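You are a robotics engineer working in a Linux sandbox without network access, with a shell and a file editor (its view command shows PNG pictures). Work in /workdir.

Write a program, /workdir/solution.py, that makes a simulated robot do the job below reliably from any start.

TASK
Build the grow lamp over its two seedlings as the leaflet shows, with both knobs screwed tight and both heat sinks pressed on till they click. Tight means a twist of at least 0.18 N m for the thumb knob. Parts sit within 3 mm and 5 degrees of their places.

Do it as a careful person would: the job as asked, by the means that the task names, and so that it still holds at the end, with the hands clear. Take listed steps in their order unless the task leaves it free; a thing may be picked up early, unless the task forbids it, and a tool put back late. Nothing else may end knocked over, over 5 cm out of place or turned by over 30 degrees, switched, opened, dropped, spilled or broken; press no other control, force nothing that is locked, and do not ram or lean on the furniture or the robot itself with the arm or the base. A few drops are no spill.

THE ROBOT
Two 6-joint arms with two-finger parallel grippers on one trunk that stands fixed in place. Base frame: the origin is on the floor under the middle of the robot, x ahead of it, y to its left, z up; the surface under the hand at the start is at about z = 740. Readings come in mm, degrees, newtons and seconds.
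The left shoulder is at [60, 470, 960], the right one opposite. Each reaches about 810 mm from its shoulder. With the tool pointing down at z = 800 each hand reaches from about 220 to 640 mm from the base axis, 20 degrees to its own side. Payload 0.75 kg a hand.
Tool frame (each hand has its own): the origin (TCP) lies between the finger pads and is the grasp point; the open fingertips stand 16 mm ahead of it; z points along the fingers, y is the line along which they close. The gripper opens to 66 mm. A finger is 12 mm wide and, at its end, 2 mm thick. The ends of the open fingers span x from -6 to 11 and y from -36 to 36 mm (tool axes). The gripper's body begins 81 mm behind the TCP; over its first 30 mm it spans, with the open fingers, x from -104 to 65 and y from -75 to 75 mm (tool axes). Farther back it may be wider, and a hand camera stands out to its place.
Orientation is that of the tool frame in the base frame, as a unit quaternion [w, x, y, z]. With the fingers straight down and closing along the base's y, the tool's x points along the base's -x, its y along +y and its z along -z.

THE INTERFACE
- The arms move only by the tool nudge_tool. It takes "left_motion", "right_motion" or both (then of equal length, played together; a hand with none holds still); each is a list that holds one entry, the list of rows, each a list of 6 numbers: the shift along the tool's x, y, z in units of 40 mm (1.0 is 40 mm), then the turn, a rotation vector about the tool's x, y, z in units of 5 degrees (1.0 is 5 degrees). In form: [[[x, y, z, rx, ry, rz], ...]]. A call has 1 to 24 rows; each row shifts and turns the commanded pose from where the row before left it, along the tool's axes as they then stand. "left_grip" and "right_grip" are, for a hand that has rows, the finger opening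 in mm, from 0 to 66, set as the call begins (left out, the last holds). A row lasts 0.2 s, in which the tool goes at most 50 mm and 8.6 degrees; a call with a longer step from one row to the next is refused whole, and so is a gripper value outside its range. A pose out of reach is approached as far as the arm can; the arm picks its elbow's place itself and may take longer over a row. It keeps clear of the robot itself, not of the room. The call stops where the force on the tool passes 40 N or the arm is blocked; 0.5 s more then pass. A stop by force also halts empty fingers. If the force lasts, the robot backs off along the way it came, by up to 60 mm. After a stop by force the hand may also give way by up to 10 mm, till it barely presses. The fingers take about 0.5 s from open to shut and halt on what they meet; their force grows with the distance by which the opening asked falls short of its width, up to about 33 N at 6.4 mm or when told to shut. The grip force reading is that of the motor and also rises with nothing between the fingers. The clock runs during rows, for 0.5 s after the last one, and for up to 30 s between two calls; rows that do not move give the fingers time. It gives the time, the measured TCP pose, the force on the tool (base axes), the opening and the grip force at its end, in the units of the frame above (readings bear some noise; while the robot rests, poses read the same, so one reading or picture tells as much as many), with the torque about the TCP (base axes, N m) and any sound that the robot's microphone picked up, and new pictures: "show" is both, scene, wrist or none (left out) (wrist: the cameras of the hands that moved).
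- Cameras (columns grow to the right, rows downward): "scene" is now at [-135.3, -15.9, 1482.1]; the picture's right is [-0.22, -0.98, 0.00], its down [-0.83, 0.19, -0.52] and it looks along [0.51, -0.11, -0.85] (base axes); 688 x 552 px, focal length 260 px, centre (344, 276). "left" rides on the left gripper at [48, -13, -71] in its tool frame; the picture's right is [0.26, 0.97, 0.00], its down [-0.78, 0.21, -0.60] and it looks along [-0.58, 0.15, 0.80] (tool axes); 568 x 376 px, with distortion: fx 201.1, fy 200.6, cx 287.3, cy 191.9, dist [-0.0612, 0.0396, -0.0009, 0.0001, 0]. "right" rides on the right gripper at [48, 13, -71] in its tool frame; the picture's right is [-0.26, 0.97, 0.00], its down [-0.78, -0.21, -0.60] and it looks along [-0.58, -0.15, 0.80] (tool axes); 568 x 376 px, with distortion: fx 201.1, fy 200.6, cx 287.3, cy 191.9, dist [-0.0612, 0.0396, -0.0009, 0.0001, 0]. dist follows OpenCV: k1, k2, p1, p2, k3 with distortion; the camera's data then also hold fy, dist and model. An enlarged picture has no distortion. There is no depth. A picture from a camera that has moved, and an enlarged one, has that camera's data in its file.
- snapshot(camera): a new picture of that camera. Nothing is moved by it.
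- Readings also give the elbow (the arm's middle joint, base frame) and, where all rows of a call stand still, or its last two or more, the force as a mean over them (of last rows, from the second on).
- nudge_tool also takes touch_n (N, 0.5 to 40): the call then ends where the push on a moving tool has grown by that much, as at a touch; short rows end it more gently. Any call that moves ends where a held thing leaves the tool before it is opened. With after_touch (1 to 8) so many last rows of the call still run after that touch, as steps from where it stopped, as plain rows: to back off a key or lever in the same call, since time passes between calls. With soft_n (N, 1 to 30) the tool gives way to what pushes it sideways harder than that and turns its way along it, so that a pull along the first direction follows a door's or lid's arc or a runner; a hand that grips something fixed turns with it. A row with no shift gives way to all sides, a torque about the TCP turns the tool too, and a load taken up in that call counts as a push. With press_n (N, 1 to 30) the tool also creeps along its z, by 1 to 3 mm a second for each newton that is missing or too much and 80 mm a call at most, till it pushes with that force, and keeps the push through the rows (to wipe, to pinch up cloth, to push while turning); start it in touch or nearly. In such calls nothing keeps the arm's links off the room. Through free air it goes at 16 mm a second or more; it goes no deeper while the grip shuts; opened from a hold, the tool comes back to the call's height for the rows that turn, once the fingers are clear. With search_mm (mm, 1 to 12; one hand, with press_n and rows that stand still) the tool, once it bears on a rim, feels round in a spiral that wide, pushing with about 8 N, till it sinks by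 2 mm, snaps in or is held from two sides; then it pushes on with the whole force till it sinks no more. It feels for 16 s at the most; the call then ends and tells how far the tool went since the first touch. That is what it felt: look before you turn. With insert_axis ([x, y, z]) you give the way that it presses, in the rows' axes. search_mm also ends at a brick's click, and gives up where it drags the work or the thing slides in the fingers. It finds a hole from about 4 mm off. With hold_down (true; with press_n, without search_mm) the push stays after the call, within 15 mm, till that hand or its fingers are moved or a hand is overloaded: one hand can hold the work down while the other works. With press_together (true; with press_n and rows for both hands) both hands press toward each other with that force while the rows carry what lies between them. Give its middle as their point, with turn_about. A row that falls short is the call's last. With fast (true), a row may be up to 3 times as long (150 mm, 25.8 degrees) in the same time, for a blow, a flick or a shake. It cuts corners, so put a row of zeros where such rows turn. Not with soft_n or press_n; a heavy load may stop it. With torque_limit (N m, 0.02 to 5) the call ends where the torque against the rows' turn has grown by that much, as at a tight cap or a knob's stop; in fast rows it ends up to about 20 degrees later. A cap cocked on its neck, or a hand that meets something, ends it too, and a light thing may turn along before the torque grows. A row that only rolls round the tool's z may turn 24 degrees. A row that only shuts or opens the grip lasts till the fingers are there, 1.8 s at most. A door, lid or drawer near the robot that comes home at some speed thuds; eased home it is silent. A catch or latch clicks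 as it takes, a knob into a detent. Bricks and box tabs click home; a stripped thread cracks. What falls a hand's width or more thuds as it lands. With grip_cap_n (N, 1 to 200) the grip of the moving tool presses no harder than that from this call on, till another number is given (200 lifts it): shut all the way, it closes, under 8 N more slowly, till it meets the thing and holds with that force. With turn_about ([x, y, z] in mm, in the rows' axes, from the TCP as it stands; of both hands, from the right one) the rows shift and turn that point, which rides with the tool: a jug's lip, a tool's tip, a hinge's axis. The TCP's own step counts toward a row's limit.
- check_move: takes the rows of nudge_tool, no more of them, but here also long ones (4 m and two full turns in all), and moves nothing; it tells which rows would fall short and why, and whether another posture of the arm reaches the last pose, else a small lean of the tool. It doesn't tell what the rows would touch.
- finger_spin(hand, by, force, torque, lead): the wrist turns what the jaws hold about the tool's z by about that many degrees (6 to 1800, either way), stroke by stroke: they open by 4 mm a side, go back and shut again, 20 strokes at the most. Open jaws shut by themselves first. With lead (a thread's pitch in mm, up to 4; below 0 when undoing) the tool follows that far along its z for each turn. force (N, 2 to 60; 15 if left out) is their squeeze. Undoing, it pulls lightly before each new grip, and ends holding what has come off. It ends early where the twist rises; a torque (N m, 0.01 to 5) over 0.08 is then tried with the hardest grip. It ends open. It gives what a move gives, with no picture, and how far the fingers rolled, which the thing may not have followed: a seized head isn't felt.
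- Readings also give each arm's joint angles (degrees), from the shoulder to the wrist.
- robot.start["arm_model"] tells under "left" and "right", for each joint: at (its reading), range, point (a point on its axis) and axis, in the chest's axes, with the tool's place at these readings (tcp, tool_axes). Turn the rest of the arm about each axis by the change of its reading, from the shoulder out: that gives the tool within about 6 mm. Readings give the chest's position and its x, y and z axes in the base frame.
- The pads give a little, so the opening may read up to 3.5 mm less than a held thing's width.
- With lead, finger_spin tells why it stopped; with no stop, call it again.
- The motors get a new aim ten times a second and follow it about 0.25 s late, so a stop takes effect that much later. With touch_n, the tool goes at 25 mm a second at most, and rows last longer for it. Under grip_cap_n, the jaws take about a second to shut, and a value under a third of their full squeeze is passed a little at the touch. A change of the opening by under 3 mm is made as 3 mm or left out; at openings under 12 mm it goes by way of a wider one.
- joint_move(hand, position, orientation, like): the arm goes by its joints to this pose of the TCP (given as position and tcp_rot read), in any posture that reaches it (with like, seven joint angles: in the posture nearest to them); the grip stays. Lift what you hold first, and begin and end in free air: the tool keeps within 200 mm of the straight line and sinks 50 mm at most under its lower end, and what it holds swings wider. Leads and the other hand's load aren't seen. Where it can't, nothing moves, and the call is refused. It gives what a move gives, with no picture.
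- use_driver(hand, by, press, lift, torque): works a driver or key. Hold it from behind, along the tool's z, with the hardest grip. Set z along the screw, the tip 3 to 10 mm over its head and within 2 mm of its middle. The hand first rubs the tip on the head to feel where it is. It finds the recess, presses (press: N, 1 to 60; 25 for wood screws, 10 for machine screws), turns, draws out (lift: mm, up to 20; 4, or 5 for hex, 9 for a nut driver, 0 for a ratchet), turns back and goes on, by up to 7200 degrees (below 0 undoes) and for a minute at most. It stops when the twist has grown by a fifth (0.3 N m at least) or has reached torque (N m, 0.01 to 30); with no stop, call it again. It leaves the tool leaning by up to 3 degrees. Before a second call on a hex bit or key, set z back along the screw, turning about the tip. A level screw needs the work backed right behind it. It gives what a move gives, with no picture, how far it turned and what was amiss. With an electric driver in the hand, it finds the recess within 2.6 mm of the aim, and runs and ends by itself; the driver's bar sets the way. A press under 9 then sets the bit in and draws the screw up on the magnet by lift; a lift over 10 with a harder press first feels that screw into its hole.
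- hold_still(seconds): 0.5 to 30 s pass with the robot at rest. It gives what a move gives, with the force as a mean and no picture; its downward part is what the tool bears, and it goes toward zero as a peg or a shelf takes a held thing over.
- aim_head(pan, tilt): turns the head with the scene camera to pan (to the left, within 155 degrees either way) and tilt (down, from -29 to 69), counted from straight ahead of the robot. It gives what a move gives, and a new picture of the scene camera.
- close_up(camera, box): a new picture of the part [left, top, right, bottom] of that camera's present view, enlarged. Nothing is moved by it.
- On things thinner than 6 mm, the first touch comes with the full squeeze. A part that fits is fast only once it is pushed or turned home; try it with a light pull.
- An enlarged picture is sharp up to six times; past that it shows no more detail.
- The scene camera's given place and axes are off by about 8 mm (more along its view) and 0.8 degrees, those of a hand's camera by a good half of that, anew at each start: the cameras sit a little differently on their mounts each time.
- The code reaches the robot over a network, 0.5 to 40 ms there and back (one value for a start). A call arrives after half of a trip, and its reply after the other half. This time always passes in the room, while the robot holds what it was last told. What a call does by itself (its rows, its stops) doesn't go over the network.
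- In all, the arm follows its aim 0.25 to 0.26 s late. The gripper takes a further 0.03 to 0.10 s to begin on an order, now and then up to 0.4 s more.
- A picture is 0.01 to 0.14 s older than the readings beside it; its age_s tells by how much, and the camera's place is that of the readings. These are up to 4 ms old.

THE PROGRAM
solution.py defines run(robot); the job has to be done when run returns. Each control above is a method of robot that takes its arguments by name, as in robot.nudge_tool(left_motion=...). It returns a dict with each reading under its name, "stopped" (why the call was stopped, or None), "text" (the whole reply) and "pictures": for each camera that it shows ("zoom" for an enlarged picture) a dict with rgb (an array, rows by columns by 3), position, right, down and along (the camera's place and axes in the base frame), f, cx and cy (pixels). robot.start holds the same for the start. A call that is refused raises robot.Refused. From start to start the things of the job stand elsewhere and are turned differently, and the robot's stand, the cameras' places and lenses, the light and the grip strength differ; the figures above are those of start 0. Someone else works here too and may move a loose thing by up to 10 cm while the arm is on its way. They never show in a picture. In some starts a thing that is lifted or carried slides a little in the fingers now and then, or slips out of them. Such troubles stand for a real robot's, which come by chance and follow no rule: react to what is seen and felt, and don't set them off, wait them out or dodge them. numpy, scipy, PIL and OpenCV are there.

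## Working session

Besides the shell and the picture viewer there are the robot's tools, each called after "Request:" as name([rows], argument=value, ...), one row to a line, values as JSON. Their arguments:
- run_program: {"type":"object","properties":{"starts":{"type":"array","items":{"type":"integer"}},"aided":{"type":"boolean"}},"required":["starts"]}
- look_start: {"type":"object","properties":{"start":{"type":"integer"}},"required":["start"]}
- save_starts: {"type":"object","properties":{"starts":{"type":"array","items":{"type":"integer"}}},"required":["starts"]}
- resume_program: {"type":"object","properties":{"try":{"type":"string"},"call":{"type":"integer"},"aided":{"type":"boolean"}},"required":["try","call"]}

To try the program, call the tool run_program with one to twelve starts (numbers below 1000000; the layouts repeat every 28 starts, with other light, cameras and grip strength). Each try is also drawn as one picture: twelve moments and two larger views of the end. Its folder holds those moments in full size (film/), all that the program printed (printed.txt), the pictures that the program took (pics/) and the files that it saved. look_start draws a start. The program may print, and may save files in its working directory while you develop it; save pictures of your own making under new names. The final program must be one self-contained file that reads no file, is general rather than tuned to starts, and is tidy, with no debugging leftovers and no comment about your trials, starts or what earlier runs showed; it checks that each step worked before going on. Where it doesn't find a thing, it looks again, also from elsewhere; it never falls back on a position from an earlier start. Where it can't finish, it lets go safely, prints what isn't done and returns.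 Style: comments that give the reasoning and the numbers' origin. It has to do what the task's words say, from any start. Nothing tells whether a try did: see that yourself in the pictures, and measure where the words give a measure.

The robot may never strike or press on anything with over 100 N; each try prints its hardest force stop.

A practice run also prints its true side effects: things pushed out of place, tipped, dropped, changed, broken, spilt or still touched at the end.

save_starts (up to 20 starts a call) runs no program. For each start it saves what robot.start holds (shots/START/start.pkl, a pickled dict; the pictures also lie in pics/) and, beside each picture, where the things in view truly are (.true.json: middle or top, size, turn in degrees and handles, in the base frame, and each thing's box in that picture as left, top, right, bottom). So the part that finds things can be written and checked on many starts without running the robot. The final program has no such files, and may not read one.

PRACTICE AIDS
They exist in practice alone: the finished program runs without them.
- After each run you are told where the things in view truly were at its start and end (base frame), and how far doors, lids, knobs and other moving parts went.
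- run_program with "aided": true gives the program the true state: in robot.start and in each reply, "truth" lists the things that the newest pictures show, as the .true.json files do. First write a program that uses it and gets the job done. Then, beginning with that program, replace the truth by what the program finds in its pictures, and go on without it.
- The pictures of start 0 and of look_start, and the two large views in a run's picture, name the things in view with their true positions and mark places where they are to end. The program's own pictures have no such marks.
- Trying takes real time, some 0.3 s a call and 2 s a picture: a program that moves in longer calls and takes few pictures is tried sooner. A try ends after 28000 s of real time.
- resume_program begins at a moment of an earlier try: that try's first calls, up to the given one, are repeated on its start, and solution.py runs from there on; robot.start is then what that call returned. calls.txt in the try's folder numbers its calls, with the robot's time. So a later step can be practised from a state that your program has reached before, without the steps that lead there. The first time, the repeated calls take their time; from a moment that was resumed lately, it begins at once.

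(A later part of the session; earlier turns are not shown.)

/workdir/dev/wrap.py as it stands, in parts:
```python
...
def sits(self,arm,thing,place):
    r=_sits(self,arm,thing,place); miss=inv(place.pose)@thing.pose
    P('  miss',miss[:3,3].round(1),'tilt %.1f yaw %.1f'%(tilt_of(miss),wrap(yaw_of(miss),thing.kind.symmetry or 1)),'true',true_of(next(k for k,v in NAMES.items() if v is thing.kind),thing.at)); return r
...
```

Request:
run_program(starts=[0,5,1,4,6,7,8,9])

```text
start 0: the program ran to its end; ended at 939 s after 715 calls; force stops 0; side effects: gl knob0 on the floor; gl bar is still touched; picture: runs/024_start0/film.png
truly, at the start (base frame, mm): lamp base middle [445.0, -40.0, 759.0], turned -90.0 degrees; pot saucer middle [315.0, -71.0, 757.0], turned -102.0 degrees; lamp bar middle [556.0, -50.0, 747.0], turned -91.0 degrees; square post middle [537.0, 171.0, 832.0], turned -104.0 degrees; seedling pot middle [309.0, 104.0, 780.0], turned 62.0 degrees; lamp shade middle [663.0, -270.0, 762.0], turned -71.0 degrees; light module middle [365.0, 189.0, 749.0], turned 5.0 degrees; square post middle [601.0, 154.0, 832.0], turned -104.0 degrees; seedling pot middle [457.0, 178.0, 780.0], turned -167.0 degrees; lamp shade middle [366.0, -366.0, 762.0], turned 135.0 degrees; light module middle [293.0, -300.0, 749.0], turned 141.0 degrees; thumb knob middle [497.0, -312.0, 753.0], turned 81.0 degrees; heat sink middle [475.0, -232.0, 755.0], turned -110.0 degrees; thumb knob middle [558.0, -252.0, 753.0], turned 113.0 degrees; heat sink middle [340.0, -228.0, 755.0], turned 150.0 degrees; post holder middle [569.0, 163.0, 754.0], turned -104.0 degrees
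truly, at the end (base frame, mm): lamp base middle [440.0, 45.0, 759.0], turned -92.0 degrees; pot saucer middle [439.0, 45.0, 771.0], turned -92.0 degrees; lamp bar middle [281.0, 345.0, 838.0], turned -175.0 degrees; square post middle [386.0, 419.0, 788.0], turned 101.0 degrees; seedling pot middle [441.0, 97.0, 798.0], turned 86.0 degrees; lamp shade middle [663.0, -270.0, 762.0], turned -71.0 degrees; light module middle [354.0, 244.0, 749.0], turned -11.0 degrees; square post middle [291.0, 217.0, 750.0], turned 60.0 degrees; seedling pot middle [444.0, -3.0, 785.0], turned 123.0 degrees; lamp shade middle [366.0, -366.0, 762.0], turned 135.0 degrees; light module middle [293.0, -300.0, 749.0], turned 141.0 degrees; thumb knob middle [-312.0, 763.0, 14.0], turned -105.0 degrees; heat sink middle [475.0, -232.0, 755.0], turned -110.0 degrees; thumb knob middle [299.0, 120.0, 753.0], turned 154.0 degrees; heat sink middle [340.0, -228.0, 755.0], turned 150.0 degrees; filter cartridge middle [325.0, -452.0, 756.0], turned 90.0 degrees
truly, parts that move: brown carton right bottom flap turns from 90 (shut) to 0 (open) degrees: -0 at the start, -0 to 0.7 on the way, 0.7 at the end
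Mishap: the knob does not go in
Mishap: the knob slipped out of the fingers
Mishap: the knob does not go in
Mishap: the knob does not go in
doubts [] fitted 7
FAILED Trouble('the knob does not go in')

start 5: the program ran to its end; ended at 1302 s after 745 calls; force stops 0; side effects: none; picture: runs/024_start5/film.png
truly, at the start (base frame, mm): lamp base middle [435.0, -81.0, 759.0], turned -92.0 degrees; pot saucer middle [302.0, -116.0, 757.0], turned -95.0 degrees; lamp bar middle [571.0, -92.0, 747.0], turned -86.0 degrees; square post middle [457.0, 108.0, 832.0], turned -82.0 degrees; seedling pot middle [310.0, 194.0, 780.0], turned -42.0 degrees; lamp shade middle [649.0, -401.0, 762.0], turned 75.0 degrees; light module middle [509.0, 177.0, 749.0], turned 140.0 degrees; square post middle [522.0, 118.0, 832.0], turned -82.0 degrees; seedling pot middle [326.0, 55.0, 780.0], turned -122.0 degrees; lamp shade middle [471.0, -338.0, 762.0], turned 178.0 degrees; light module middle [295.0, -304.0, 749.0], turned -38.0 degrees; thumb knob middle [440.0, -404.0, 753.0], turned 28.0 degrees; heat sink middle [543.0, -421.0, 755.0], turned -162.0 degrees; thumb knob middle [347.0, -422.0, 753.0], turned 116.0 degrees; heat sink middle [368.0, -276.0, 755.0], turned -135.0 degrees; post holder middle [489.0, 113.0, 754.0], turned -82.0 degrees
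truly, at the end (base frame, mm): lamp base middle [435.0, -81.0, 759.0], turned -92.0 degrees; pot saucer middle [436.0, -80.0, 771.0], turned -92.0 degrees; lamp bar middle [436.0, -81.0, 901.0], turned -92.0 degrees; square post middle [439.0, 37.0, 836.0], turned -93.0 degrees; seedling pot middle [434.0, -132.0, 798.0], turned 29.0 degrees; lamp shade middle [435.0, -133.0, 904.0], turned 141.0 degrees; light module middle [435.0, -133.0, 928.0], turned 121.0 degrees; square post middle [431.0, -199.0, 836.0], turned -93.0 degrees; seedling pot middle [438.0, -29.0, 798.0], turned -141.0 degrees; lamp shade middle [438.0, -29.0, 904.0], turned -155.0 degrees; thumb knob middle [431.0, -199.0, 921.0], turned 58.0 degrees; heat sink middle [435.0, -133.0, 935.0], turned -91.0 degrees; thumb knob middle [439.0, 37.0, 921.0], turned -145.0 degrees; heat sink middle [438.0, -29.0, 935.0], turned -92.0 degrees; filter cartridge middle [325.0, -502.0, 756.0], turned 90.0 degrees; brown carton back bottom flap middle [331.0, 515.0, 750.0], turned to 0.0 degrees (shut 90.0, open 0.0)
truly, parts that move: brown carton back bottom flap turns from 90 (shut) to 0 (open) degrees: 0 at the start, 0 to 0 on the way, 0 at the end
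doubts [] fitted 15

start 1: the program ran to its end; ended at 1340 s after 786 calls; force stops 0; side effects: none; picture: runs/024_start1/film.png
truly, at the start (base frame, mm): lamp base middle [452.0, 69.0, 759.0], turned -89.0 degrees; pot saucer middle [332.0, 22.0, 757.0], turned -94.0 degrees; lamp bar middle [560.0, 70.0, 747.0], turned -93.0 degrees; square post middle [506.0, 252.0, 832.0], turned -86.0 degrees; seedling pot middle [579.0, 323.0, 780.0], turned 5.0 degrees; lamp shade middle [612.0, -265.0, 762.0], turned -177.0 degrees; light module middle [338.0, 357.0, 749.0], turned 132.0 degrees; square post middle [572.0, 256.0, 832.0], turned -86.0 degrees; seedling pot middle [313.0, 215.0, 780.0], turned 146.0 degrees; lamp shade middle [363.0, -255.0, 762.0], turned 131.0 degrees; light module middle [360.0, -156.0, 749.0], turned 130.0 degrees; thumb knob middle [578.0, -131.0, 753.0], turned 29.0 degrees; heat sink middle [463.0, -161.0, 755.0], turned 65.0 degrees; thumb knob middle [647.0, -193.0, 753.0], turned -163.0 degrees; heat sink middle [289.0, -121.0, 755.0], turned 81.0 degrees; filter cartridge middle [325.0, -352.0, 756.0], turned 90.0 degrees
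truly, at the end (base frame, mm): lamp base middle [452.0, 67.0, 759.0], turned -89.0 degrees; pot saucer middle [453.0, 68.0, 771.0], turned -89.0 degrees; lamp bar middle [452.0, 68.0, 901.0], turned -89.0 degrees; square post middle [454.0, -51.0, 836.0], turned -91.0 degrees; seedling pot middle [455.0, 15.0, 798.0], turned 20.0 degrees; lamp shade middle [453.0, 16.0, 904.0], turned -117.0 degrees; light module middle [452.0, 121.0, 928.0], turned 164.0 degrees; square post middle [450.0, 185.0, 836.0], turned -90.0 degrees; seedling pot middle [452.0, 120.0, 798.0], turned 147.0 degrees; lamp shade middle [451.0, 120.0, 904.0], turned -61.0 degrees; light module middle [453.0, 16.0, 928.0], turned 176.0 degrees; thumb knob middle [454.0, -51.0, 921.0], turned 152.0 degrees; heat sink middle [453.0, 16.0, 935.0], turned 90.0 degrees; thumb knob middle [450.0, 185.0, 921.0], turned -12.0 degrees; heat sink middle [451.0, 120.0, 935.0], turned 92.0 degrees; float ring middle [315.0, -455.0, 747.0], turned 90.0 degrees
truly, parts that move: brown carton right bottom flap turns from 90 (shut) to 0 (open) degrees: -0 at the start, -0 to -0 on the way, -0 at the end
doubts [] fitted 15

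start 4: the program ran to its end; ended at 1307 s after 748 calls; force stops 0; side effects: none; picture: runs/024_start4/film.png
truly, at the start (base frame, mm): lamp base middle [444.0, 117.0, 759.0], turned -86.0 degrees; pot saucer middle [309.0, 113.0, 757.0], turned -86.0 degrees; lamp bar middle [555.0, 110.0, 747.0], turned -90.0 degrees; square post middle [459.0, 339.0, 832.0], turned -89.0 degrees; seedling pot middle [368.0, 354.0, 780.0], turned 41.0 degrees; lamp shade middle [317.0, -192.0, 762.0], turned -129.0 degrees; light module middle [620.0, 253.0, 749.0], turned -169.0 degrees; square post middle [525.0, 340.0, 832.0], turned -89.0 degrees; seedling pot middle [611.0, 348.0, 780.0], turned -48.0 degrees; lamp shade middle [640.0, -170.0, 762.0], turned 163.0 degrees; light module middle [365.0, -127.0, 749.0], turned -109.0 degrees; thumb knob middle [418.0, -243.0, 753.0], turned -99.0 degrees; heat sink middle [426.0, -88.0, 755.0], turned -167.0 degrees; thumb knob middle [606.0, -75.0, 753.0], turned 128.0 degrees; heat sink middle [335.0, -39.0, 755.0], turned -43.0 degrees; post holder middle [492.0, 340.0, 754.0], turned -89.0 degrees
truly, at the end (base frame, mm): lamp base middle [444.0, 117.0, 759.0], turned -86.0 degrees; pot saucer middle [445.0, 117.0, 771.0], turned -86.0 degrees; lamp bar middle [445.0, 118.0, 901.0], turned -86.0 degrees; square post middle [436.0, 235.0, 836.0], turned -87.0 degrees; seedling pot middle [442.0, 169.0, 798.0], turned 60.0 degrees; lamp shade middle [441.0, 170.0, 904.0], turned -124.0 degrees; light module middle [449.0, 66.0, 928.0], turned 179.0 degrees; square post middle [453.0, 0.0, 836.0], turned -176.0 degrees; seedling pot middle [450.0, 64.0, 798.0], turned -133.0 degrees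; lamp shade middle [449.0, 66.0, 904.0], turned -119.0 degrees; light module middle [442.0, 170.0, 928.0], turned -89.0 degrees; thumb knob middle [453.0, 0.0, 923.0], turned 130.0 degrees; heat sink middle [449.0, 66.0, 935.0], turned 93.0 degrees; thumb knob middle [436.0, 235.0, 921.0], turned -61.0 degrees; heat sink middle [441.0, 170.0, 935.0], turned 93.0 degrees; float ring middle [315.0, -405.0, 747.0], turned 90.0 degrees
doubts [] fitted 15

start 6: the program ran to its end; ended at 1468 s after 820 calls; force stops 0; side effects: none; picture: runs/024_start6/film.png
truly, at the start (base frame, mm): lamp base middle [447.0, 113.0, 759.0], turned -96.0 degrees; pot saucer middle [315.0, 184.0, 757.0], turned -83.0 degrees; lamp bar middle [586.0, 81.0, 747.0], turned -99.0 degrees; square post middle [545.0, 304.0, 832.0], turned -96.0 degrees; seedling pot middle [298.0, 364.0, 780.0], turned 16.0 degrees; lamp shade middle [468.0, -230.0, 762.0], turned -113.0 degrees; light module middle [642.0, 372.0, 749.0], turned -60.0 degrees; square post middle [611.0, 297.0, 832.0], turned -96.0 degrees; seedling pot middle [446.0, 342.0, 780.0], turned 155.0 degrees; lamp shade middle [307.0, -52.0, 762.0], turned -103.0 degrees; light module middle [328.0, -171.0, 749.0], turned -44.0 degrees; thumb knob middle [634.0, -99.0, 753.0], turned -84.0 degrees; heat sink middle [394.0, -117.0, 755.0], turned 0.0 degrees; thumb knob middle [491.0, -75.0, 753.0], turned 38.0 degrees; heat sink middle [328.0, 34.0, 755.0], turned -43.0 degrees; green tape gun middle [449.0, 514.0, 769.0], turned 2.0 degrees
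truly, at the end (base frame, mm): lamp base middle [447.0, 113.0, 759.0], turned -96.0 degrees; pot saucer middle [448.0, 113.0, 771.0], turned -96.0 degrees; lamp bar middle [448.0, 113.0, 901.0], turned -95.0 degrees; square post middle [459.0, 230.0, 836.0], turned -96.0 degrees; seedling pot middle [454.0, 165.0, 798.0], turned 15.0 degrees; lamp shade middle [443.0, 62.0, 904.0], turned 32.0 degrees; light module middle [453.0, 165.0, 928.0], turned 145.0 degrees; square post middle [436.0, -5.0, 836.0], turned 173.0 degrees; seedling pot middle [444.0, 62.0, 798.0], turned 75.0 degrees; lamp shade middle [453.0, 165.0, 904.0], turned -92.0 degrees; thumb knob middle [436.0, -5.0, 921.0], turned -74.0 degrees; heat sink middle [443.0, 62.0, 935.0], turned -98.0 degrees; thumb knob middle [459.0, 230.0, 921.0], turned 112.0 degrees; heat sink middle [453.0, 165.0, 935.0], turned 84.0 degrees; float ring middle [315.0, -405.0, 747.0], turned 90.0 degrees; float keeper middle [315.0, -355.0, 747.0], turned 90.0 degrees
Mishap: the saucer slipped out of the fingers
doubts [] fitted 15

start 7: the program ran to its end; ended at 1291 s after 741 calls; force stops 0; side effects: none; picture: runs/024_start7/film.png
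truly, at the start (base frame, mm): lamp base middle [437.0, -20.0, 759.0], turned -91.0 degrees; pot saucer middle [318.0, -30.0, 757.0], turned -89.0 degrees; lamp bar middle [596.0, -31.0, 747.0], turned -95.0 degrees; square post middle [537.0, 156.0, 832.0], turned -86.0 degrees; seedling pot middle [452.0, 192.0, 780.0], turned -169.0 degrees; lamp shade middle [302.0, -305.0, 762.0], turned -37.0 degrees; light module middle [321.0, 107.0, 749.0], turned -151.0 degrees; square post middle [603.0, 161.0, 832.0], turned -86.0 degrees; seedling pot middle [553.0, 233.0, 780.0], turned -102.0 degrees; lamp shade middle [684.0, -322.0, 762.0], turned 156.0 degrees; light module middle [333.0, -215.0, 749.0], turned 71.0 degrees; thumb knob middle [569.0, -247.0, 753.0], turned 169.0 degrees; heat sink middle [381.0, -290.0, 755.0], turned -158.0 degrees; thumb knob middle [477.0, -284.0, 753.0], turned -176.0 degrees; heat sink middle [535.0, -353.0, 755.0], turned -11.0 degrees; humidifier tank middle [485.0, -482.0, 790.0], turned 90.0 degrees
truly, at the end (base frame, mm): lamp base middle [437.0, -20.0, 759.0], turned -91.0 degrees; pot saucer middle [438.0, -21.0, 771.0], turned -91.0 degrees; lamp bar middle [437.0, -20.0, 901.0], turned -91.0 degrees; square post middle [440.0, 97.0, 836.0], turned 178.0 degrees; seedling pot middle [439.0, 31.0, 798.0], turned -139.0 degrees; lamp shade middle [438.0, 32.0, 904.0], turned 125.0 degrees; light module middle [438.0, 32.0, 928.0], turned 120.0 degrees; square post middle [434.0, -138.0, 836.0], turned 177.0 degrees; seedling pot middle [436.0, -73.0, 798.0], turned -117.0 degrees; lamp shade middle [436.0, -72.0, 904.0], turned -175.0 degrees; light module middle [436.0, -72.0, 928.0], turned 25.0 degrees;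 thumb knob middle [434.0, -138.0, 921.0], turned 154.0 degrees; heat sink middle [436.0, -72.0, 935.0], turned -91.0 degrees; thumb knob middle [440.0, 97.0, 921.0], turned -36.0 degrees; heat sink middle [438.0, 32.0, 935.0], turned 88.0 degrees; filter cartridge middle [325.0, -452.0, 756.0], turned 90.0 degrees
truly, parts that move: brown carton right bottom flap turns from 90 (shut) to 0 (open) degrees: -0 at the start, -0 to -0 on the way, -0 at the end
doubts [] fitted 15

start 8: the program ran to its end; ended at 1308 s after 729 calls; force stops 0; side effects: none; picture: runs/024_start8/film.png
truly, at the start (base frame, mm): lamp base middle [451.0, 15.0, 759.0], turned -91.0 degrees; pot saucer middle [322.0, 21.0, 757.0], turned -88.0 degrees; lamp bar middle [598.0, -34.0, 747.0], turned -94.0 degrees; square post middle [497.0, 201.0, 832.0], turned -93.0 degrees; seedling pot middle [410.0, 237.0, 780.0], turned -172.0 degrees; lamp shade middle [485.0, -321.0, 762.0], turned 14.0 degrees; light module middle [275.0, 209.0, 749.0], turned 78.0 degrees; square post middle [563.0, 197.0, 832.0], turned -93.0 degrees; seedling pot middle [543.0, 292.0, 780.0], turned 95.0 degrees; lamp shade middle [700.0, -200.0, 762.0], turned 26.0 degrees; light module middle [454.0, -160.0, 749.0], turned 23.0 degrees; thumb knob middle [508.0, -258.0, 753.0], turned 147.0 degrees; heat sink middle [389.0, -252.0, 755.0], turned -110.0 degrees; thumb knob middle [611.0, -225.0, 753.0], turned -133.0 degrees; heat sink middle [342.0, -130.0, 755.0], turned -130.0 degrees; filter cartridge middle [325.0, -402.0, 756.0], turned 90.0 degrees
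truly, at the end (base frame, mm): lamp base middle [450.0, 15.0, 759.0], turned -91.0 degrees; pot saucer middle [451.0, 14.0, 771.0], turned -91.0 degrees; lamp bar middle [449.0, 15.0, 901.0], turned -91.0 degrees; square post middle [452.0, 133.0, 836.0], turned -91.0 degrees; seedling pot middle [453.0, 66.0, 798.0], turned 111.0 degrees; lamp shade middle [450.0, 68.0, 904.0], turned 179.0 degrees; light module middle [448.0, -37.0, 928.0], turned -148.0 degrees; square post middle [447.0, -103.0, 836.0], turned 178.0 degrees; seedling pot middle [451.0, -38.0, 798.0], turned 172.0 degrees; lamp shade middle [448.0, -37.0, 904.0], turned 55.0 degrees; light module middle [450.0, 68.0, 928.0], turned 21.0 degrees; thumb knob middle [451.0, 133.0, 921.0], turned -65.0 degrees; heat sink middle [447.0, -37.0, 935.0], turned -91.0 degrees; thumb knob middle [446.0, -103.0, 921.0], turned -10.0 degrees; heat sink middle [450.0, 68.0, 935.0], turned -91.0 degrees; float ring middle [315.0, -505.0, 747.0], turned 90.0 degrees
truly, parts that move: brown carton right bottom flap turns from 90 (shut) to 0 (open) degrees: -0 at the start, -0 to -0 on the way, -0 at the end
doubts [] fitted 15

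start 9: the program ran to its end; ended at 254 s after 175 calls; force stops 0; side effects: none; picture: runs/024_start9/film.png
truly, at the start (base frame, mm): lamp base middle [495.0, 110.0, 759.0], turned -90.0 degrees; pot saucer middle [367.0, 100.0, 757.0], turned -86.0 degrees; lamp bar middle [628.0, 130.0, 747.0], turned -87.0 degrees; square post middle [539.0, 339.0, 832.0], turned -109.0 degrees; seedling pot middle [351.0, 290.0, 780.0], turned 122.0 degrees; lamp shade middle [616.0, -60.0, 762.0], turned -98.0 degrees; light module middle [372.0, 414.0, 749.0], turned 107.0 degrees; square post middle [601.0, 317.0, 832.0], turned -109.0 degrees; seedling pot middle [445.0, 381.0, 780.0], turned 62.0 degrees; lamp shade middle [537.0, -108.0, 762.0], turned 52.0 degrees; light module middle [458.0, -70.0, 749.0], turned -156.0 degrees; thumb knob middle [321.0, -61.0, 753.0], turned 84.0 degrees; heat sink middle [397.0, -83.0, 755.0], turned -86.0 degrees; thumb knob middle [489.0, -188.0, 753.0], turned -23.0 degrees; heat sink middle [621.0, -162.0, 755.0], turned -170.0 degrees; filter cartridge middle [375.0, -302.0, 756.0], turned 90.0 degrees
truly, at the end (base frame, mm): lamp base middle [495.0, 110.0, 759.0], turned -90.0 degrees; pot saucer middle [496.0, 109.0, 771.0], turned -90.0 degrees; lamp bar middle [628.0, 130.0, 747.0], turned -87.0 degrees; square post middle [539.0, 339.0, 832.0], turned -109.0 degrees; seedling pot middle [496.0, 161.0, 798.0], turned 119.0 degrees; lamp shade middle [616.0, -60.0, 762.0], turned -98.0 degrees; light module middle [372.0, 414.0, 749.0], turned 107.0 degrees; square post middle [601.0, 317.0, 832.0], turned -109.0 degrees; seedling pot middle [496.0, 57.0, 798.0], turned 95.0 degrees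; lamp shade middle [537.0, -108.0, 762.0], turned 52.0 degrees; light module middle [458.0, -70.0, 749.0], turned -156.0 degrees; thumb knob middle [321.0, -61.0, 753.0], turned 84.0 degrees; heat sink middle [397.0, -83.0, 755.0], turned -86.0 degrees; thumb knob middle [489.0, -188.0, 753.0], turned -23.0 degrees; heat sink middle [621.0, -162.0, 755.0], turned -170.0 degrees; float ring middle [365.0, -405.0, 747.0], turned 90.0 degrees
truly, parts that move: brown carton right bottom flap turns from 90 (shut) to 0 (open) degrees: -0 at the start, -0 to -0 on the way, -0 at the end
Mishap: no grip reaches the bar
Mishap: no grip reaches the bar
Mishap: no grip reaches the bar
Mishap: no grip reaches the bar
doubts [] fitted 4
FAILED Trouble('no grip reaches the bar')
```

```bash
cd /workdir && cat > dev/sm.sh <<'E'
#!/bin/bash
# summary of taps per run
for r in "$@"; do echo "== $r"; awk '/ put /{printf "\n%s %s%s:",$1,$4,$NF} / mount /{printf "\n[%s]",$4} / tap /{printf " %.1f",$NF} /sits.*False/{printf " NOTSIT"} /TROUBLE|heard|!!/{sub(/^ *[0-9]+ +[0-9]+ +/,""); sub(/!! nudge_tool None ..heard: /,""); printf " <%s>",substr($0,1,50)}' /workdir/runs/$r/out.txt | tr -s ' ' | awk '/^\[/{k=$0;next}NF{printf "%s%s; ",k,$0;k=""}' | cut -c1-${W:-1100}; echo; done
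E
chmod +x dev/sm.sh; dev/sm.sh 024_start{0,5,1,4,6,7,8}; sed -n '/mount bar/,$p' runs/024_start0/out.txt | grep -vE " (glide|grip) " | cut -c1-135 | head -70
```

```text
== 024_start0
[saucer]54 R(270,0,0): 0.0; [pot]78 L(225,5,0): 0.3; [pot]104 L(255,40,0): -1.7; [post]127 L(180,0,0): 21.9 20.7 21.4 22.3 -0.3; [post]181 L(270,20,0):; 198 R(270,0,0): -0.6; [bar]224 R(0,15,90): 0.5; [knob]255 R(60,0,0):; 274 L(60,0,0): 7.0 7.4 15.0 7.4 7.1 7.1 7.1 <thud']> <TROUBLE the knob does not go in>; 397 L(300,0,0): <!! nudge_tool stopped in row 15 (left hand): the h> <TROUBLE the knob slipped out of the fingers> <!! hold_still None ['heard: thud']>; 440 R(60,0,0):; 457 L(60,0,0): <TROUBLE the knob does not go in>; 531 L(300,0,0):; 547 L(60,0,0): <TROUBLE the knob does not go in>; 620 L(300,0,0):; 634 L(60,0,0): <TROUBLE the knob does not go in>; 707 L(300,0,0):; 

== 024_start5
[saucer]54 R(270,0,0): -0.1; [pot]78 R(315,0,0): -1.8; [pot]102 R(60,35,0): -1.2; [post]130 L(180,5,0): -0.5; [post]155 L(270,5,0):; 173 R(270,0,0): -0.1; [bar]197 R(0,30,0): -0.3; [knob]229 R(60,0,0):; 247 L(270,5,0): 9.4 6.9; [knob]445 R(60,0,0): 9.0 6.2; [shade]565 R(315,10,0): 13.9 -1.7; [shade]602 R(330,25,0): -0.6; [light]628 R(15,10,0): 0.2; [light]652 L(300,0,0):; 670 R(330,0,0): 1.3; [heat]691 R(315,10,0): 0.1 <snap']>; [heat]723 R(240,30,0): 0.9 <snap']>; 

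== 024_start1
[saucer]54 L(270,0,0): 0.7; [pot]72 L(225,0,0): -1.2; [pot]99 L(255,30,0): -1.0; [post]126 L(270,0,0): -0.8; [post]151 L(180,30,0): 22.6 0.0; [bar]185 L(180,15,90): 24.9 24.8 1.2; [knob]230 R(60,20,0):; 247 L(345,0,0): 9.1 6.5; [knob]395 R(30,10,0): 7.2 8.8 7.3 7.2 10.0 11.5 9.7 8.6 6.4; [shade]617 R(330,40,0): 1.1; [shade]645 R(330,20,0): 19.7 -0.8; [light]678 L(150,0,0): 0.2; [light]705 R(345,20,0): 1.2; [heat]732 L(225,15,0): 0.7 <snap']>; [heat]762 R(330,20,0): 0.1 <snap']>; 

== 024_start4
[saucer]57 L(270,0,0): 0.3; [pot]81 L(225,0,0): -0.7; [pot]104 L(225,0,0): -0.2; [post]129 L(270,0,0): -0.5; [post]161 L(180,20,0): 19.9 20.7 21.3 19.5 19.8 21.1 1.3; [bar]242 L(180,0,115): -0.6; [knob]276 R(60,30,0):; 294 L(345,0,0): 8.3 5.7; [knob]426 R(75,45,0): 9.8 7.2; [shade]584 L(210,35,0): 5.1; [shade]613 R(330,30,0): 2.2; [light]640 L(315,25,0): 0.6; [light]665 L(240,35,0): 0.4; [heat]689 L(240,0,0): 1.1 <snap']>; [heat]721 R(315,30,0): 0.9 <snap']>; 

== 024_start6
[saucer] <!! nudge_tool stopped in row 5 (left hand): the he> <TROUBLE the saucer slipped out of the fingers>80 L(270,0,0): -0.1; [pot]102 L(240,0,0): -0.7; [pot]124 L(225,0,0): 5.0 -1.2; [post]154 L(270,0,0): -0.2; [post]180 L(180,15,0): -0.2; [bar]209 R(0,35,115): 23.1 -0.1; [knob]248 R(75,35,0):; 276 R(75,35,0):; 297 L(345,0,0): 9.8 6.8; [knob]458 L(345,30,0): 9.5 6.8; [shade]655 L(225,0,0): -1.3; [shade]683 R(330,40,0): -0.1; [light]711 L(315,0,0): 0.1; [light]735 R(270,25,0): 0.5; [heat]761 L(255,0,0): 0.4 <snap']>; [heat]793 R(330,30,0): 0.5 <snap']>; 

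== 024_start7
[saucer]54 R(270,0,0): -0.0; [pot]78 L(225,0,0): 1.1; [pot]104 L(255,40,0): 0.7; [post]147 L(180,10,0): -0.7; [post]175 L(270,20,0):; 193 R(270,0,0): -0.6; [bar]220 R(0,25,0): 10.5 -1.2; [knob]278 R(60,0,0):; 297 L(60,0,0): 8.7 5.6; [knob]440 R(150,0,0): 8.9 6.1; [shade]566 R(330,20,0): -1.5; [shade]598 R(315,15,0): -0.3; [light]627 L(150,10,0): 0.5; [light]653 R(15,0,0): -0.5; [heat]681 R(315,20,0): 1.0 <snap']>; [heat]715 R(330,0,0): 0.4 <snap']>; 

== 024_start8
[saucer]56 L(270,5,0): 0.7; [pot]76 L(225,5,0): -1.0; [pot]105 L(210,15,0): -1.2; 133 R(60,0,0):; [post]151 L(270,0,0): -0.7; [post]175 L(270,5,0): NOTSIT; 192 R(270,0,0): -0.6; [bar]220 R(0,25,90): 24.3 23.4 24.3 1.5; [knob]271 R(60,0,0):; 287 L(345,0,0): 9.2 6.4; [knob]416 R(150,5,0): 14.4 6.4; [shade]553 R(330,35,0): -0.3; [shade]583 R(330,35,0): -0.1; [light]613 L(150,5,0): 5.9 0.5; [light]643 L(285,25,0): 0.6; [heat]668 L(255,25,0): 0.6 <snap']>; [heat]701 R(330,10,0): 0.7 <snap']>; 

 217   337 mount bar place[449 -41 895]
 217   337   plan bar[560 -50 740] place[449 -41 895] -> (11.11,R,(0,15,90),place[449 -41 895],(0,15,90))
 217   337   pick R bar[560 -50 740] (0,15,90)
 219   342     fit#72 bar 0.90 [559.9  -51.45 740.33] yaw 88.3 tilt 0.1 d [-1.1  0.4  0.3  0.1 -0.   0.2]
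 221   345     line z762.8 err [-2.3  0.1 -2.4] [-0.3  0.5  0.2] F [-5.7, -3.0, 2.9] 66.0
 222   346     line z758.8 err [-1.5  0.6 -0.1] [-0.1  0.4  0.2] F [-14.4, -8.3, 5.0] 65.8
 224   349     line z788.5 err [-0.2 -1.4 -6. ] [-0.2 -0.  -0.1] F [3.0, 2.5, -7.7] 51.5
 224   349   put R place[449 -41 895] (0,15,90)
 226   352     fit#73 bar 0.53 [502.01 -57.36 926.07] yaw 88.6 tilt 3.6 d [-1.2 -0.6 -2.3  0.1 -3.1 -0.5]
 226   352     fit#74 bar 0.90 [501.65 -58.8  924.6 ] yaw 89.0 tilt 5.6 d [-0.3 -0.4 -0.9  0.1 -5.1 -0.1]
 227   352     fit#75 post 0.88 [449.41  74.99 754.25] yaw 1.2 tilt 0.2 d [ 0.3 -2.3 -0.8  0.  -0.1  0.1]
 229   355     fit#76 bar 0.88 [424.49 -17.2  933.4 ] yaw 89.4 tilt 0.3 d [ 0.  -0.  -0.   0.1 -0.  -0. ]
 230   355     fit#77 post 0.82 [ 447.91 -159.48  754.56] yaw 0.0 tilt 0.1 d [-0.1  0.1  0.3 -0.1 -0.1 -0.3]
 231   357       line z955.3 err [-0.9  1.8  3.5] [ 0.1 -0.1  0.2] F [-12.0, -6.6, -4.1] 51.5
 232   358       line z951.3 err [0.7 0.1 3.2] [ 0.4 -0.2 -0. ] F [1.0, 1.4, 2.6] 51.5
 235   362       line z937.3 err [0.2 0.3 0.1] [-0.   0.   0.1] F [0.7, 1.3, 2.0] 51.5
 236   363       line z933.3 err [0.3 0.3 0.3] [-0.  0.  0.] F [1.6, 0.5, 2.9] 51.5
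 237   364       line z929.3 err [ 0.4 -0.5  0.6] [ 0.  -0.  -0.1] F [2.5, 1.8, 2.0] 51.5
 238   365       line z922.3 err [ 0.1 -0.8  1.1] [ 0.  -0.1 -0.2] F [0.9, 0.9, 3.2] 51.5
 239   366       line z915.3 err [ 0.  -0.8  0.6] [ 0.  -0.  -0.2] F [1.7, 1.2, 2.5] 51.5
 240   367       line z911.3 err [0.4 0.2 2.2] [ 0.3 -0.1 -0.1] F [2.6, 1.2, 3.8] 51.5
 241   368       line z907.3 err [ 2.5 -0.1  6.5] [ 0.6 -0.4 -0.2] F [3.8, 1.7, 10.9] 51.5
 241   368     tap R place[449 -41 894] [ 448.3 -134.2  913.3] -> 0.49
 242   368     fit#78 bar 0.87 [451.26 -39.09 894.2 ] yaw 89.2 tilt 0.4 d [-0.  -0.1 -0.   0.1 -0.4 -0. ]
 242   368   let_go R bar
 245   372     line z937.5 err [-0.4  0.2 -0.7] [ 0.1  0.1 -0.2] F [-0.7, 0.1, -5.7] 66.0
 246   372     fit#79 bar 0.95 [449.22 -40.79 894.21] yaw 89.5 tilt 0.1 d [-1.1  1.3 -0.1  0.3  0.2  0.3]
 246   372   sits R bar[449 -41 894] place[449 -41 894] -> True
 246   372     miss [ 0.4 -0.5 -0.2] tilt 0.1 yaw 0.0 true None
 246   372 CHECKPOINT 6 call 246
 246   372 mount knob place[450  75 908]
 246   372   plan knob[ 561 -253  740] place[450  75 908] -> (8.25,R,(30,0,0),spot[300   0 740],(60,0,0))
 246   372   plan knob[ 499 -312  740] place[450  75 908] -> (8.24,R,(15,0,0),spot[300   0 740],(60,0,0))
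 246   372   pick R knob[ 499 -312  740] (15,0,0)
 248   380     fit#80 knob 0.83 [ 497.99 -313.71  740.12] yaw 13.5 tilt 0.1 d [-0.7 -1.7  0.1 -0.   0.1 13.8]
 251   385     line z771.1 err [-0.3 -0.4 -0. ] [ 0.1 -0.1  0.3] F [2.7, 1.8, 3.8] 48.9
 252   386     line z767.1 err [-2.7 -0.2 -2.2] [-0.1  0.5  0.3] F [-5.1, -1.5, 2.8] 48.9
 253   386     line z767.1 err [-2.  -0.5 -1.8] [-0.1  0.5  0.3] F [-10.5, -3.5, 2.3] 48.9
 255   390     line z795.3 err [ 1.1  0.2 -2.2] [-0.1  0.1  0.1] F [-1.2, 0.0, -5.7] 27.6
 255   390   put R spot[300   0 740] (60,0,0)
 258   396     fit#81 knob 0.82 [301.69   2.15 756.68] yaw 58.4 tilt 0.2 d [-0.1 -0.3  0.3 -0.1  0.1  0. ]
 259   397     line z770.9 err [ 1.8 -0.5  0.4] [ 0.1 -0.   0. ] F [-3.1, -6.3, 2.6] 27.6
 260   398     line z762.9 err [ 2.1 -1.4  3. ] [ 0.4 -0.4  0. ] F [3.9, 4.2, 11.4] 27.6
 260   398   let_go R knob
 263   402     line z792.9 err [-1.4 -0.6 -2.7] [-0.5  0.1 -0. ] F [0.1, 1.2, -5.9] 48.6
 264   402     fit#82 knob 0.84 [302.56   1.71 740.92] yaw 58.3 tilt 0.3 d [ 0.5 -0.1 -0.1  0.3  0.7 -0.1]
 264   402   sits R knob[303   2 741] spot[300   0 740] -> True
 264   402     miss [2.6 1.7 0.9] tilt 0.3 yaw 13.3 true None
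 264   402   plan knob[ 561 -253  740] place[450  75 908] -> (8.56,R,(30,0,0),spot[280  60 740],(75,0,0))
 264   402   plan knob[303   2 741] place[450  75 908] -> (2.08,L,(240,0,0),place[450  75 908],(60,0,0))
 264   402   pick L knob[303   2 741] (240,0,0)
 267   414     fit#83 knob 0.91 [302.31   0.24 741.16] yaw 58.2 tilt 0.4 d [-1.4 -0.6  0.2  0.1  0.  -0.1]
 271   420     line z772.2 err [ 0.5  0.5 -0.1] [-0.  -0.  -0.1] F [0.6, -2.3, 3.2] 48.1
 272   421     line z768.2 err [-0.8  0.5 -0.5] [ 0.1  0.  -0. ] F [-0.3, -0.7, 3.4] 48.1
 274   424     line z797.3 err [ 0.7  0.9 -0.7] [-0.2 -0.2  0.3] F [0.0, -2.1, -5.6] 27.3
 274   424   put L place[450  75 908] (60,0,0)
 277   431     fit#84 knob 0.81 [439.5  107.04 943.15] yaw -178.9 tilt 0.5 d [ 1.2  1.2  0.1  0.1 -0.2  0.3]
 278   431     fit#85 post 0.59 [448.32  77.08 754.6 ] yaw 1.2 tilt 0.2 d [-1.   2.1  0.4  0.   0.  -0. ]
 279   433       line z962.7 err [-0.4  1.  -3.3] [0.2 0.1 0.3] F [-14.1, 14.5, -5.5] 27.3
 280   434       line z958.7 err [0.1 0.3 0. ] [ 0.3 -0.2  0.2] F [15.4, -15.3, 3.8] 27.3
 283   438       line z944.7 err [ 0.4 -0.3  4.1] [-0.2 -0.1  0.1] F [12.9, -13.1, 3.9] 27.3
 284   439       line z940.7 err [ 0.3 -0.1  3.5] [-0.2 -0.1  0.1] F [11.5, -13.7, 3.5] 27.3
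 285   440       line z936.7 err [-0.1 -0.4  5.1] [-0.4 -0.1  0.1] F [12.4, -12.6, 5.9] 27.3
 286   441       line z932.7 err [-0.2 -0.5  9. ] [-0.5 -0.2  0.3] F [11.8, -11.2, 8.4] 27.3
 286   441     tap L place[449  78 909] [451.3  78.3 934.7] -> 7.01
 287   442     line z956.7 err [-0.3  0.   3. ] [-0.3  0.   0.1] F [-5.9, 4.9, -7.0] 27.3
 288   442     fit#86 knob 0.81 [450.43  76.89 933.68] yaw -179.0 tilt 0.7 d [ 0.   0.  -0.1 -0.1 -0.  -0.2]
 293   450       line z944.8 err [-0.   1.1 -1.6] [ 0.1 -0.   0.3] F [16.1, -14.4, 0.7] 27.3
 294   450       line z940.8 err [-0.7  1.1  1.4] [-0.  -0.1  0.3] F [13.6, -14.5, 3.0] 27.3
 295   451       line z936.8 err [-0.8  0.9  5.4] [-0.3 -0.2  0.3] F [13.9, -12.8, 4.2] 27.3
```

```bash
cd /workdir && grep -E "piece|screw|sits.*knob|miss" runs/024_start4/out.txt | awk '/screw/{n++} n==2' | cut -c1-110 | tail -32 | head -24;  grep -E "piece|screw" runs/024_start4/out.txt | awk '/screw/{print; next}{printf "%s/%s ",$6,$8}'; echo; sed -n '/open_up/,$p' runs/024_start9/out.txt | head -12
```

```text
 494   864       piece 90 of 810 twist -0.01 T 0.21 err [ 0.3 -0.4  0.1] 27.6
 499   875       piece 67 of 877 twist 0.02 T 0.18 err [-0.2 -0.2 -0.5] 27.6
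 500   877       piece 90 of 900 twist -0.02 T 0.20 err [ 0.2 -0.4 -0.4] 27.6
 505   889       piece 67 of 967 twist 0.02 T 0.19 err [-0.6 -0.3 -0.2] 27.6
 506   891       piece 90 of 990 twist 0.06 T 0.23 err [ 0.6 -0.3  0. ] 27.6
 511   902       piece 67 of 1057 twist 0.01 T 0.23 err [0.2 0.  0.8] 27.6
 512   905       piece 90 of 1080 twist -0.02 T 0.17 err [ 0.5 -0.5  0.7] 27.6
 517   916       piece 67 of 1147 twist 0.05 T 0.19 err [-0.   0.1 -0.1] 27.6
 518   919       piece 90 of 1170 twist 0.07 T 0.24 err [ 0.8 -0.7  0.1] 27.6
 523   930       piece 67 of 1237 twist 0.05 T 0.18 err [ 0.   0.3 -0.6] 27.6
 524   932       piece 90 of 1260 twist 0.04 T 0.21 err [ 0.  -0.2 -0.6] 27.6
 529   944       piece 67 of 1327 twist 0.05 T 0.19 err [ 1.2 -0.   1.4] 27.6
 530   946       piece 90 of 1350 twist 0.07 T 0.23 err [ 2.2 -0.5  1.4] 27.6
 535   958       piece 67 of 1417 twist 0.00 T 0.19 err [ 0.6 -0.4 -0.6] 27.6
 536   960       piece 90 of 1440 twist 0.04 T 0.18 err [ 1.  -0.7 -0.5] 27.6
 541   972       piece 67 of 1507 twist 0.06 T 0.20 err [ 0.4 -0.7 -0.3] 27.6
 542   974       piece 90 of 1530 twist 0.02 T 0.17 err [ 0.7 -1.1 -0.3] 27.6
 547   986       piece 67 of 1597 twist 0.03 T 0.16 err [ 0.3 -0.2 -0.3] 27.6
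 548   988       piece 90 of 1620 twist 0.07 T 0.16 err [ 1.  -0.2 -0.1] 27.6
 553   999       piece 67 of 1687 twist 0.05 T 0.18 err [ 0.7 -0.8 -0.2] 27.6
 554  1002       piece 90 of 1710 twist 0.09 T 0.18 err [ 1.5 -0.9 -0.3] 27.6
 559  1012       piece 22 of 1732 twist 0.18 T 0.07 err [ 1.3 -0.5 -0.8] 27.6
 564  1019       piece 4 of 1736 twist 0.18 T 0.15 err [ 0.6 -0.2  0.9] 27.6
 565  1021       piece 8 of 1740 twist 0.24 T 0.17 err [ 0.9 -0.1  0.9] 27.6
 313   470   screw L place[442 235 910] (345,0,0)
67/0.03 135/0.05 202/0.03 270/0.00 337/0.06 405/0.06 472/0.07 540/0.08 607/0.05 675/0.08 742/0.01 810/0.08 877/0.08 945/0.07 1012/0.10 1080/0.09 1147/0.08 1215/0.07 1282/0.05 1350/0.05 1417/0.08 1485/0.07 1552/0.02 1620/0.11 1642/0.07 1665/0.08 1687/0.01 1710/0.06 1732/0.02 1755/0.09 1777/0.06 1800/0.07 1822/0.05 1845/0.03 1867/0.08 1890/0.11 1912/0.05 1935/0.02 1957/0.06 1980/0.07 2002/0.05 2025/0.07 2047/0.08 2070/0.07 2092/0.05 2115/0.05 2137/0.05 2160/0.12 2182/0.34 2186/0.25 2190/0.20 2194/0.09 2198/0.15 2202/0.27 2206/0.34  443   745   screw R place[458  -1 909] (75,45,0)
67/0.06 90/0.14 157/0.04 180/-0.01 247/-0.02 270/0.05 337/0.04 360/-0.02 427/-0.03 450/0.06 517/0.04 540/-0.01 607/0.00 630/0.01 697/0.04 720/0.08 787/-0.05 810/-0.01 877/0.02 900/-0.02 967/0.02 990/0.06 1057/0.01 1080/-0.02 1147/0.05 1170/0.07 1237/0.05 1260/0.04 1327/0.05 1350/0.07 1417/0.00 1440/0.04 1507/0.06 1530/0.02 1597/0.03 1620/0.07 1687/0.05 1710/0.09 1732/0.18 1736/0.18 1740/0.24 
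 128   211 open_up
 128   211   make_room (bar[635 130 740]) (post[501  -8 755],post[503 228 755]) (post[548 338 750],post[607 319 750])
 128   211     TROUBLE no grip reaches the bar
 128   211 recover
 130   215   line z1071.7 err [-1.2 -0.3 -1.2] [-0.1  0.   0.3] F [-0.5, 1.0, -6.2] 66.0
 130   215   survey None
 139   222     stock#6 gone () new () missing ()
 139   222 open_up
 139   222   make_room (bar[635 130 740]) (post[501  -8 755],post[503 228 755]) (post[548 338 750],post[607 319 750])
 139   222     TROUBLE no grip reaches the bar
 139   222 recover
 141   226   line z1067.0 err [-1.  -1.  -2.9] [-0.   0.2  0.3] F [-4.4, 1.7, -6.3] 66.0
```

```bash
cd /workdir && awk '$1>=293 && $1<=400' runs/024_start0/out.txt | grep -vE " (grip) " | cut -c1-125 | head -75
```

```text
 293   450       line z944.8 err [-0.   1.1 -1.6] [ 0.1 -0.   0.3] F [16.1, -14.4, 0.7] 27.3
 294   450       line z940.8 err [-0.7  1.1  1.4] [-0.  -0.1  0.3] F [13.6, -14.5, 3.0] 27.3
 295   451       line z936.8 err [-0.8  0.9  5.4] [-0.3 -0.2  0.3] F [13.9, -12.8, 4.2] 27.3
 295   451     tap L place[449  78 909] [447.8  78.3 934.8] -> 7.40
 296   453     line z956.8 err [-0.3  0.4 -0.5] [-0.  0.  0.] F [-0.7, 0.3, -7.6] 27.3
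 297   453     fit#87 knob 0.81 [447.53  78.32 929.96] yaw -178.6 tilt 0.7 d [ 0.   0.  -0.2  0.2 -0.3  0.4]
 300   458       glide 3 err [ 0.1 -0.5  1.2] [-0.1 -0.2 -0. ]
 301   459       line z945.0 err [ 1.2 -0.1  5. ] [-0.5 -0.5  0.1] F [12.2, -12.4, 7.7] 27.3
 301   459     tap L place[449  78 909] [447.9  77.3 935. ] -> 15.04
 302   460     line z956.9 err [0.3 0.2 3.8] [-0.4 -0.   0.4] F [-0.6, 0.1, -3.0] 27.3
 303   460     fit#88 knob 0.82 [448.54  74.83 928.6 ] yaw -175.7 tilt 0.9 d [ 0.2  0.  -5.6 -0.1  0.   3. ]
 305   463       glide 2 err [-0.4 -0.2 -0.9] [-0.1  0.4  0.1]
 306   464       line z950.5 err [ 0.1  0.8 -1.7] [-0.   0.1  0.5] F [14.7, -15.1, 2.9] 27.3
 307   465       line z946.5 err [-0.1  1.   1.4] [-0.1 -0.1  0.5] F [5.4, -4.7, -0.2] 27.3
 308   466       line z942.5 err [-0.3  1.1  5.4] [-0.2 -0.2  0.5] F [13.0, -12.4, 7.1] 27.3
 308   466     tap L place[449  78 909] [448.7  79.4 940.5] -> 7.36
 309   468     line z962.5 err [-0.3  0.2  3.5] [-0.1 -0.1  0.2] F [-11.0, 10.2, -7.1] 27.3
 310   468     fit#89 knob 0.81 [449.28  79.1  934.12] yaw -178.7 tilt 1.3 d [-0.1  0.  -0.1  0.1 -0.9 -0. ]
 314   474       glide 4 err [0.2 0.3 4.7] [ 0.2 -0.2  0.1]
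 315   475       line z950.7 err [ 0.4  1.3 -2.1] [0.  0.  0.2] F [16.3, -16.2, 1.8] 27.3
 316   476       line z946.7 err [-0.1  1.2  1.1] [-0.2 -0.1  0.2] F [14.8, -14.4, 3.8] 27.3
 317   477       line z942.7 err [-0.1  1.   5.1] [-0.4 -0.2  0.2] F [12.2, -11.6, 5.4] 27.3
 317   477     tap L place[449  78 909] [446.3  78.  940.7] -> 7.11
 318   478     line z962.6 err [-0.2 -0.1  1.5] [-0.3  0.   0.1] F [-4.3, 5.1, -7.0] 27.3
 319   478     fit#90 knob 0.82 [446.49  77.35 931.96] yaw -179.0 tilt 0.7 d [ 0.  -0.  -0.1  0.2  0.2  0. ]
 323   485       glide 4 err [-0.6 -0.5 -0.7] [0.1 0.3 0. ]
 324   486       line z950.7 err [-0.1 -0.4 -0.2] [0.  0.3 0. ] F [14.7, -16.1, 1.0] 27.3
 325   487       line z946.7 err [-0.2 -0.2  1.1] [-0.   0.2  0. ] F [14.8, -15.2, 3.0] 27.3
 326   488       line z942.7 err [-0.5 -0.2  5.1] [-0.2  0.1  0.1] F [12.3, -13.9, 5.1] 27.3
 326   488     tap L place[449  78 909] [449.5  77.2 940.7] -> 7.07
 327   489     line z962.7 err [-0.2  0.4 -1.3] [-0.2 -0.1  0.1] F [-14.9, 14.3, -7.1] 27.3
 328   489     fit#91 knob 0.83 [449.06  76.87 929.5 ] yaw -179.2 tilt 0.3 d [ 0.  -0.   0.1 -0.   0.2 -0. ]
 330   492       glide 2 err [ 0.1 -0.  -0.6] [-0.1 -0.2 -0.1]
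 331   493       line z950.7 err [-0.3  0.3  1.6] [-0.2 -0.2  0. ] F [15.4, -15.6, 2.5] 27.3
 332   494       line z946.7 err [0.1 0.1 2.6] [-0.2 -0.2  0.1] F [14.5, -14.9, 1.8] 27.3
 333   495       line z942.7 err [-0.2  0.2  5.2] [-0.3 -0.4  0.1] F [13.4, -14.7, 4.0] 27.3
 334   496       line z938.7 err [-0.3  0.3  9.1] [-0.5 -0.5  0.1] F [11.8, -12.3, 6.6] 27.3
 334   496     tap L place[449  78 909] [447.3  80.4 940.7] -> 7.09
 335   498     line z962.7 err [-0.4  0.2  7.7] [-0.2 -0.1  0.3] F [-5.8, 4.5, -6.7] 27.3
 336   498     fit#92 knob 0.81 [446.93  79.73 938.34] yaw -178.7 tilt 1.3 d [-0.   0.  -0.1  0.2 -0.6  0.1]
 338   500     fit#93 knob 0.78 [436.81 102.76 938.47] yaw 179.2 tilt 1.1 d [ 6.2  0.1 -1.   0.7  0.8 -1.5]
 339   500     fit#94 post 0.00 [450.82  77.36 754.55] yaw 1.2 tilt 0.2 d [ 2.5  0.3 -0.  -0.  -0.   0. ]
 340   500     fit#95 post 0.00 [457.97  88.3  754.61] yaw -2.4 tilt 0.2 d [ 9.9 11.   0.   0.   0.  -3.6]
 340   500     find_lamp
 348   505       move_lamp [448.1 -41.3 740.3] [443.7  43.7 740.2]
 350   510     fit#96 knob 0.60 [458.69 189.26 933.7 ] yaw 179.1 tilt 1.2 d [-1.7 -1.1 -1.4 -0.   0.4  0.7]
 350   510     fit#97 knob 0.57 [458.53 189.31 933.63] yaw 178.3 tilt 1.1 d [-1.8 -1.2 -1.5 -0.1  0.1 -0.1]
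 350   510     fit#98 knob 0.65 [460.54 191.47 934.34] yaw 177.4 tilt 10.9 d [-0.1 -0.7 -0.   0.1 10.7 -0.7]
 351   510     fit#99 post 0.07 [444.89 160.47 754.57] yaw -0.8 tilt 0.2 d [-3.2 -1.6  0.  -0.  -0.   0. ]
 352   510     fit#100 post 0.09 [450.57 150.52 754.51] yaw 1.0 tilt 0.2 d [  2.6 -11.5  -0.1   0.   -0.    1.7]
 352   510     find_lamp
 362   522     fit#101 knob 0.61 [460.44 182.89 935.59] yaw 177.5 tilt 1.1 d [-0.  -0.1  0.  -0.2 -0.4 -1. ]
 362   522     fit#102 knob 0.61 [460.43 182.89 935.58] yaw 177.5 tilt 1.1 d [-0.  -0.1  0.  -0.1 -0.4 -1. ]
 362   522     fit#103 knob 0.55 [461.61 184.04 935.53] yaw 179.1 tilt 5.1 d [ 0.8  0.1  0.4 -0.1  5.1  0.5]
 363   522     fit#104 post 0.00 [448.74 162.09 754.52] yaw -0.8 tilt 0.2 d [ 0.7  0.1 -0.  -0.   0.  -0. ]
 364   522     fit#105 post 0.32 [442.22 151.37 754.62] yaw -0.9 tilt 0.2 d [ -5.7 -10.7   0.1  -0.    0.   -0.1]
 364   522     find_lamp
 373   532     !! nudge_tool None ['heard: thud']
 374   532     fit#106 knob 0.60 [459.58 183.23 937.72] yaw 178.8 tilt 0.5 d [-0.  -0.   0.  -0.1 -0.1  0.2]
 374   532     fit#107 knob 0.60 [459.82 183.23 937.59] yaw -180.0 tilt 0.4 d [-0.   0.1 -0.1 -0.1  0.2  1.5]
 374   532     fit#108 knob 0.56 [460.25 183.72 937.53] yaw -179.4 tilt 2.2 d [ 0.3  0.1  0.  -0.   2.4  2. ]
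 375   532     fit#109 post 0.19 [452.21 157.91 754.55] yaw -0.8 tilt 0.2 d [ 4.1 -4.  -0.  -0.  -0.   0. ]
 376   532     fit#110 post 0.29 [449.93 150.76 754.78] yaw -1.5 tilt 0.1 d [  1.9 -11.4   0.2   0.1  -0.   -0.7]
 376   532     find_lamp
 384   538     TROUBLE the knob does not go in
 384   538   recover
 387   544     line z1070.4 err [-0.7 -0.5 -1. ] [0.  0.1 0.1] F [0.8, 0.1, -5.2] 60.6
 388   545     line z1069.5 err [-1.2 -0.4 -0.1] [-0.   0.2 -0.1] F [-0.6, 0.9, -5.2] 27.3
 388   545     survey None
 397   550       stock#3 gone () new () missing ()
 397   550     put L spot[300 120 740] (300,0,0)
 398   557       !! nudge_tool stopped in row 15 (left hand): the held thing left the tool; the commanded pose is now the mea
 398   557       TROUBLE the knob slipped out of the fingers
 398   557   recover
 399   558     !! hold_still None ['heard: thud']
```

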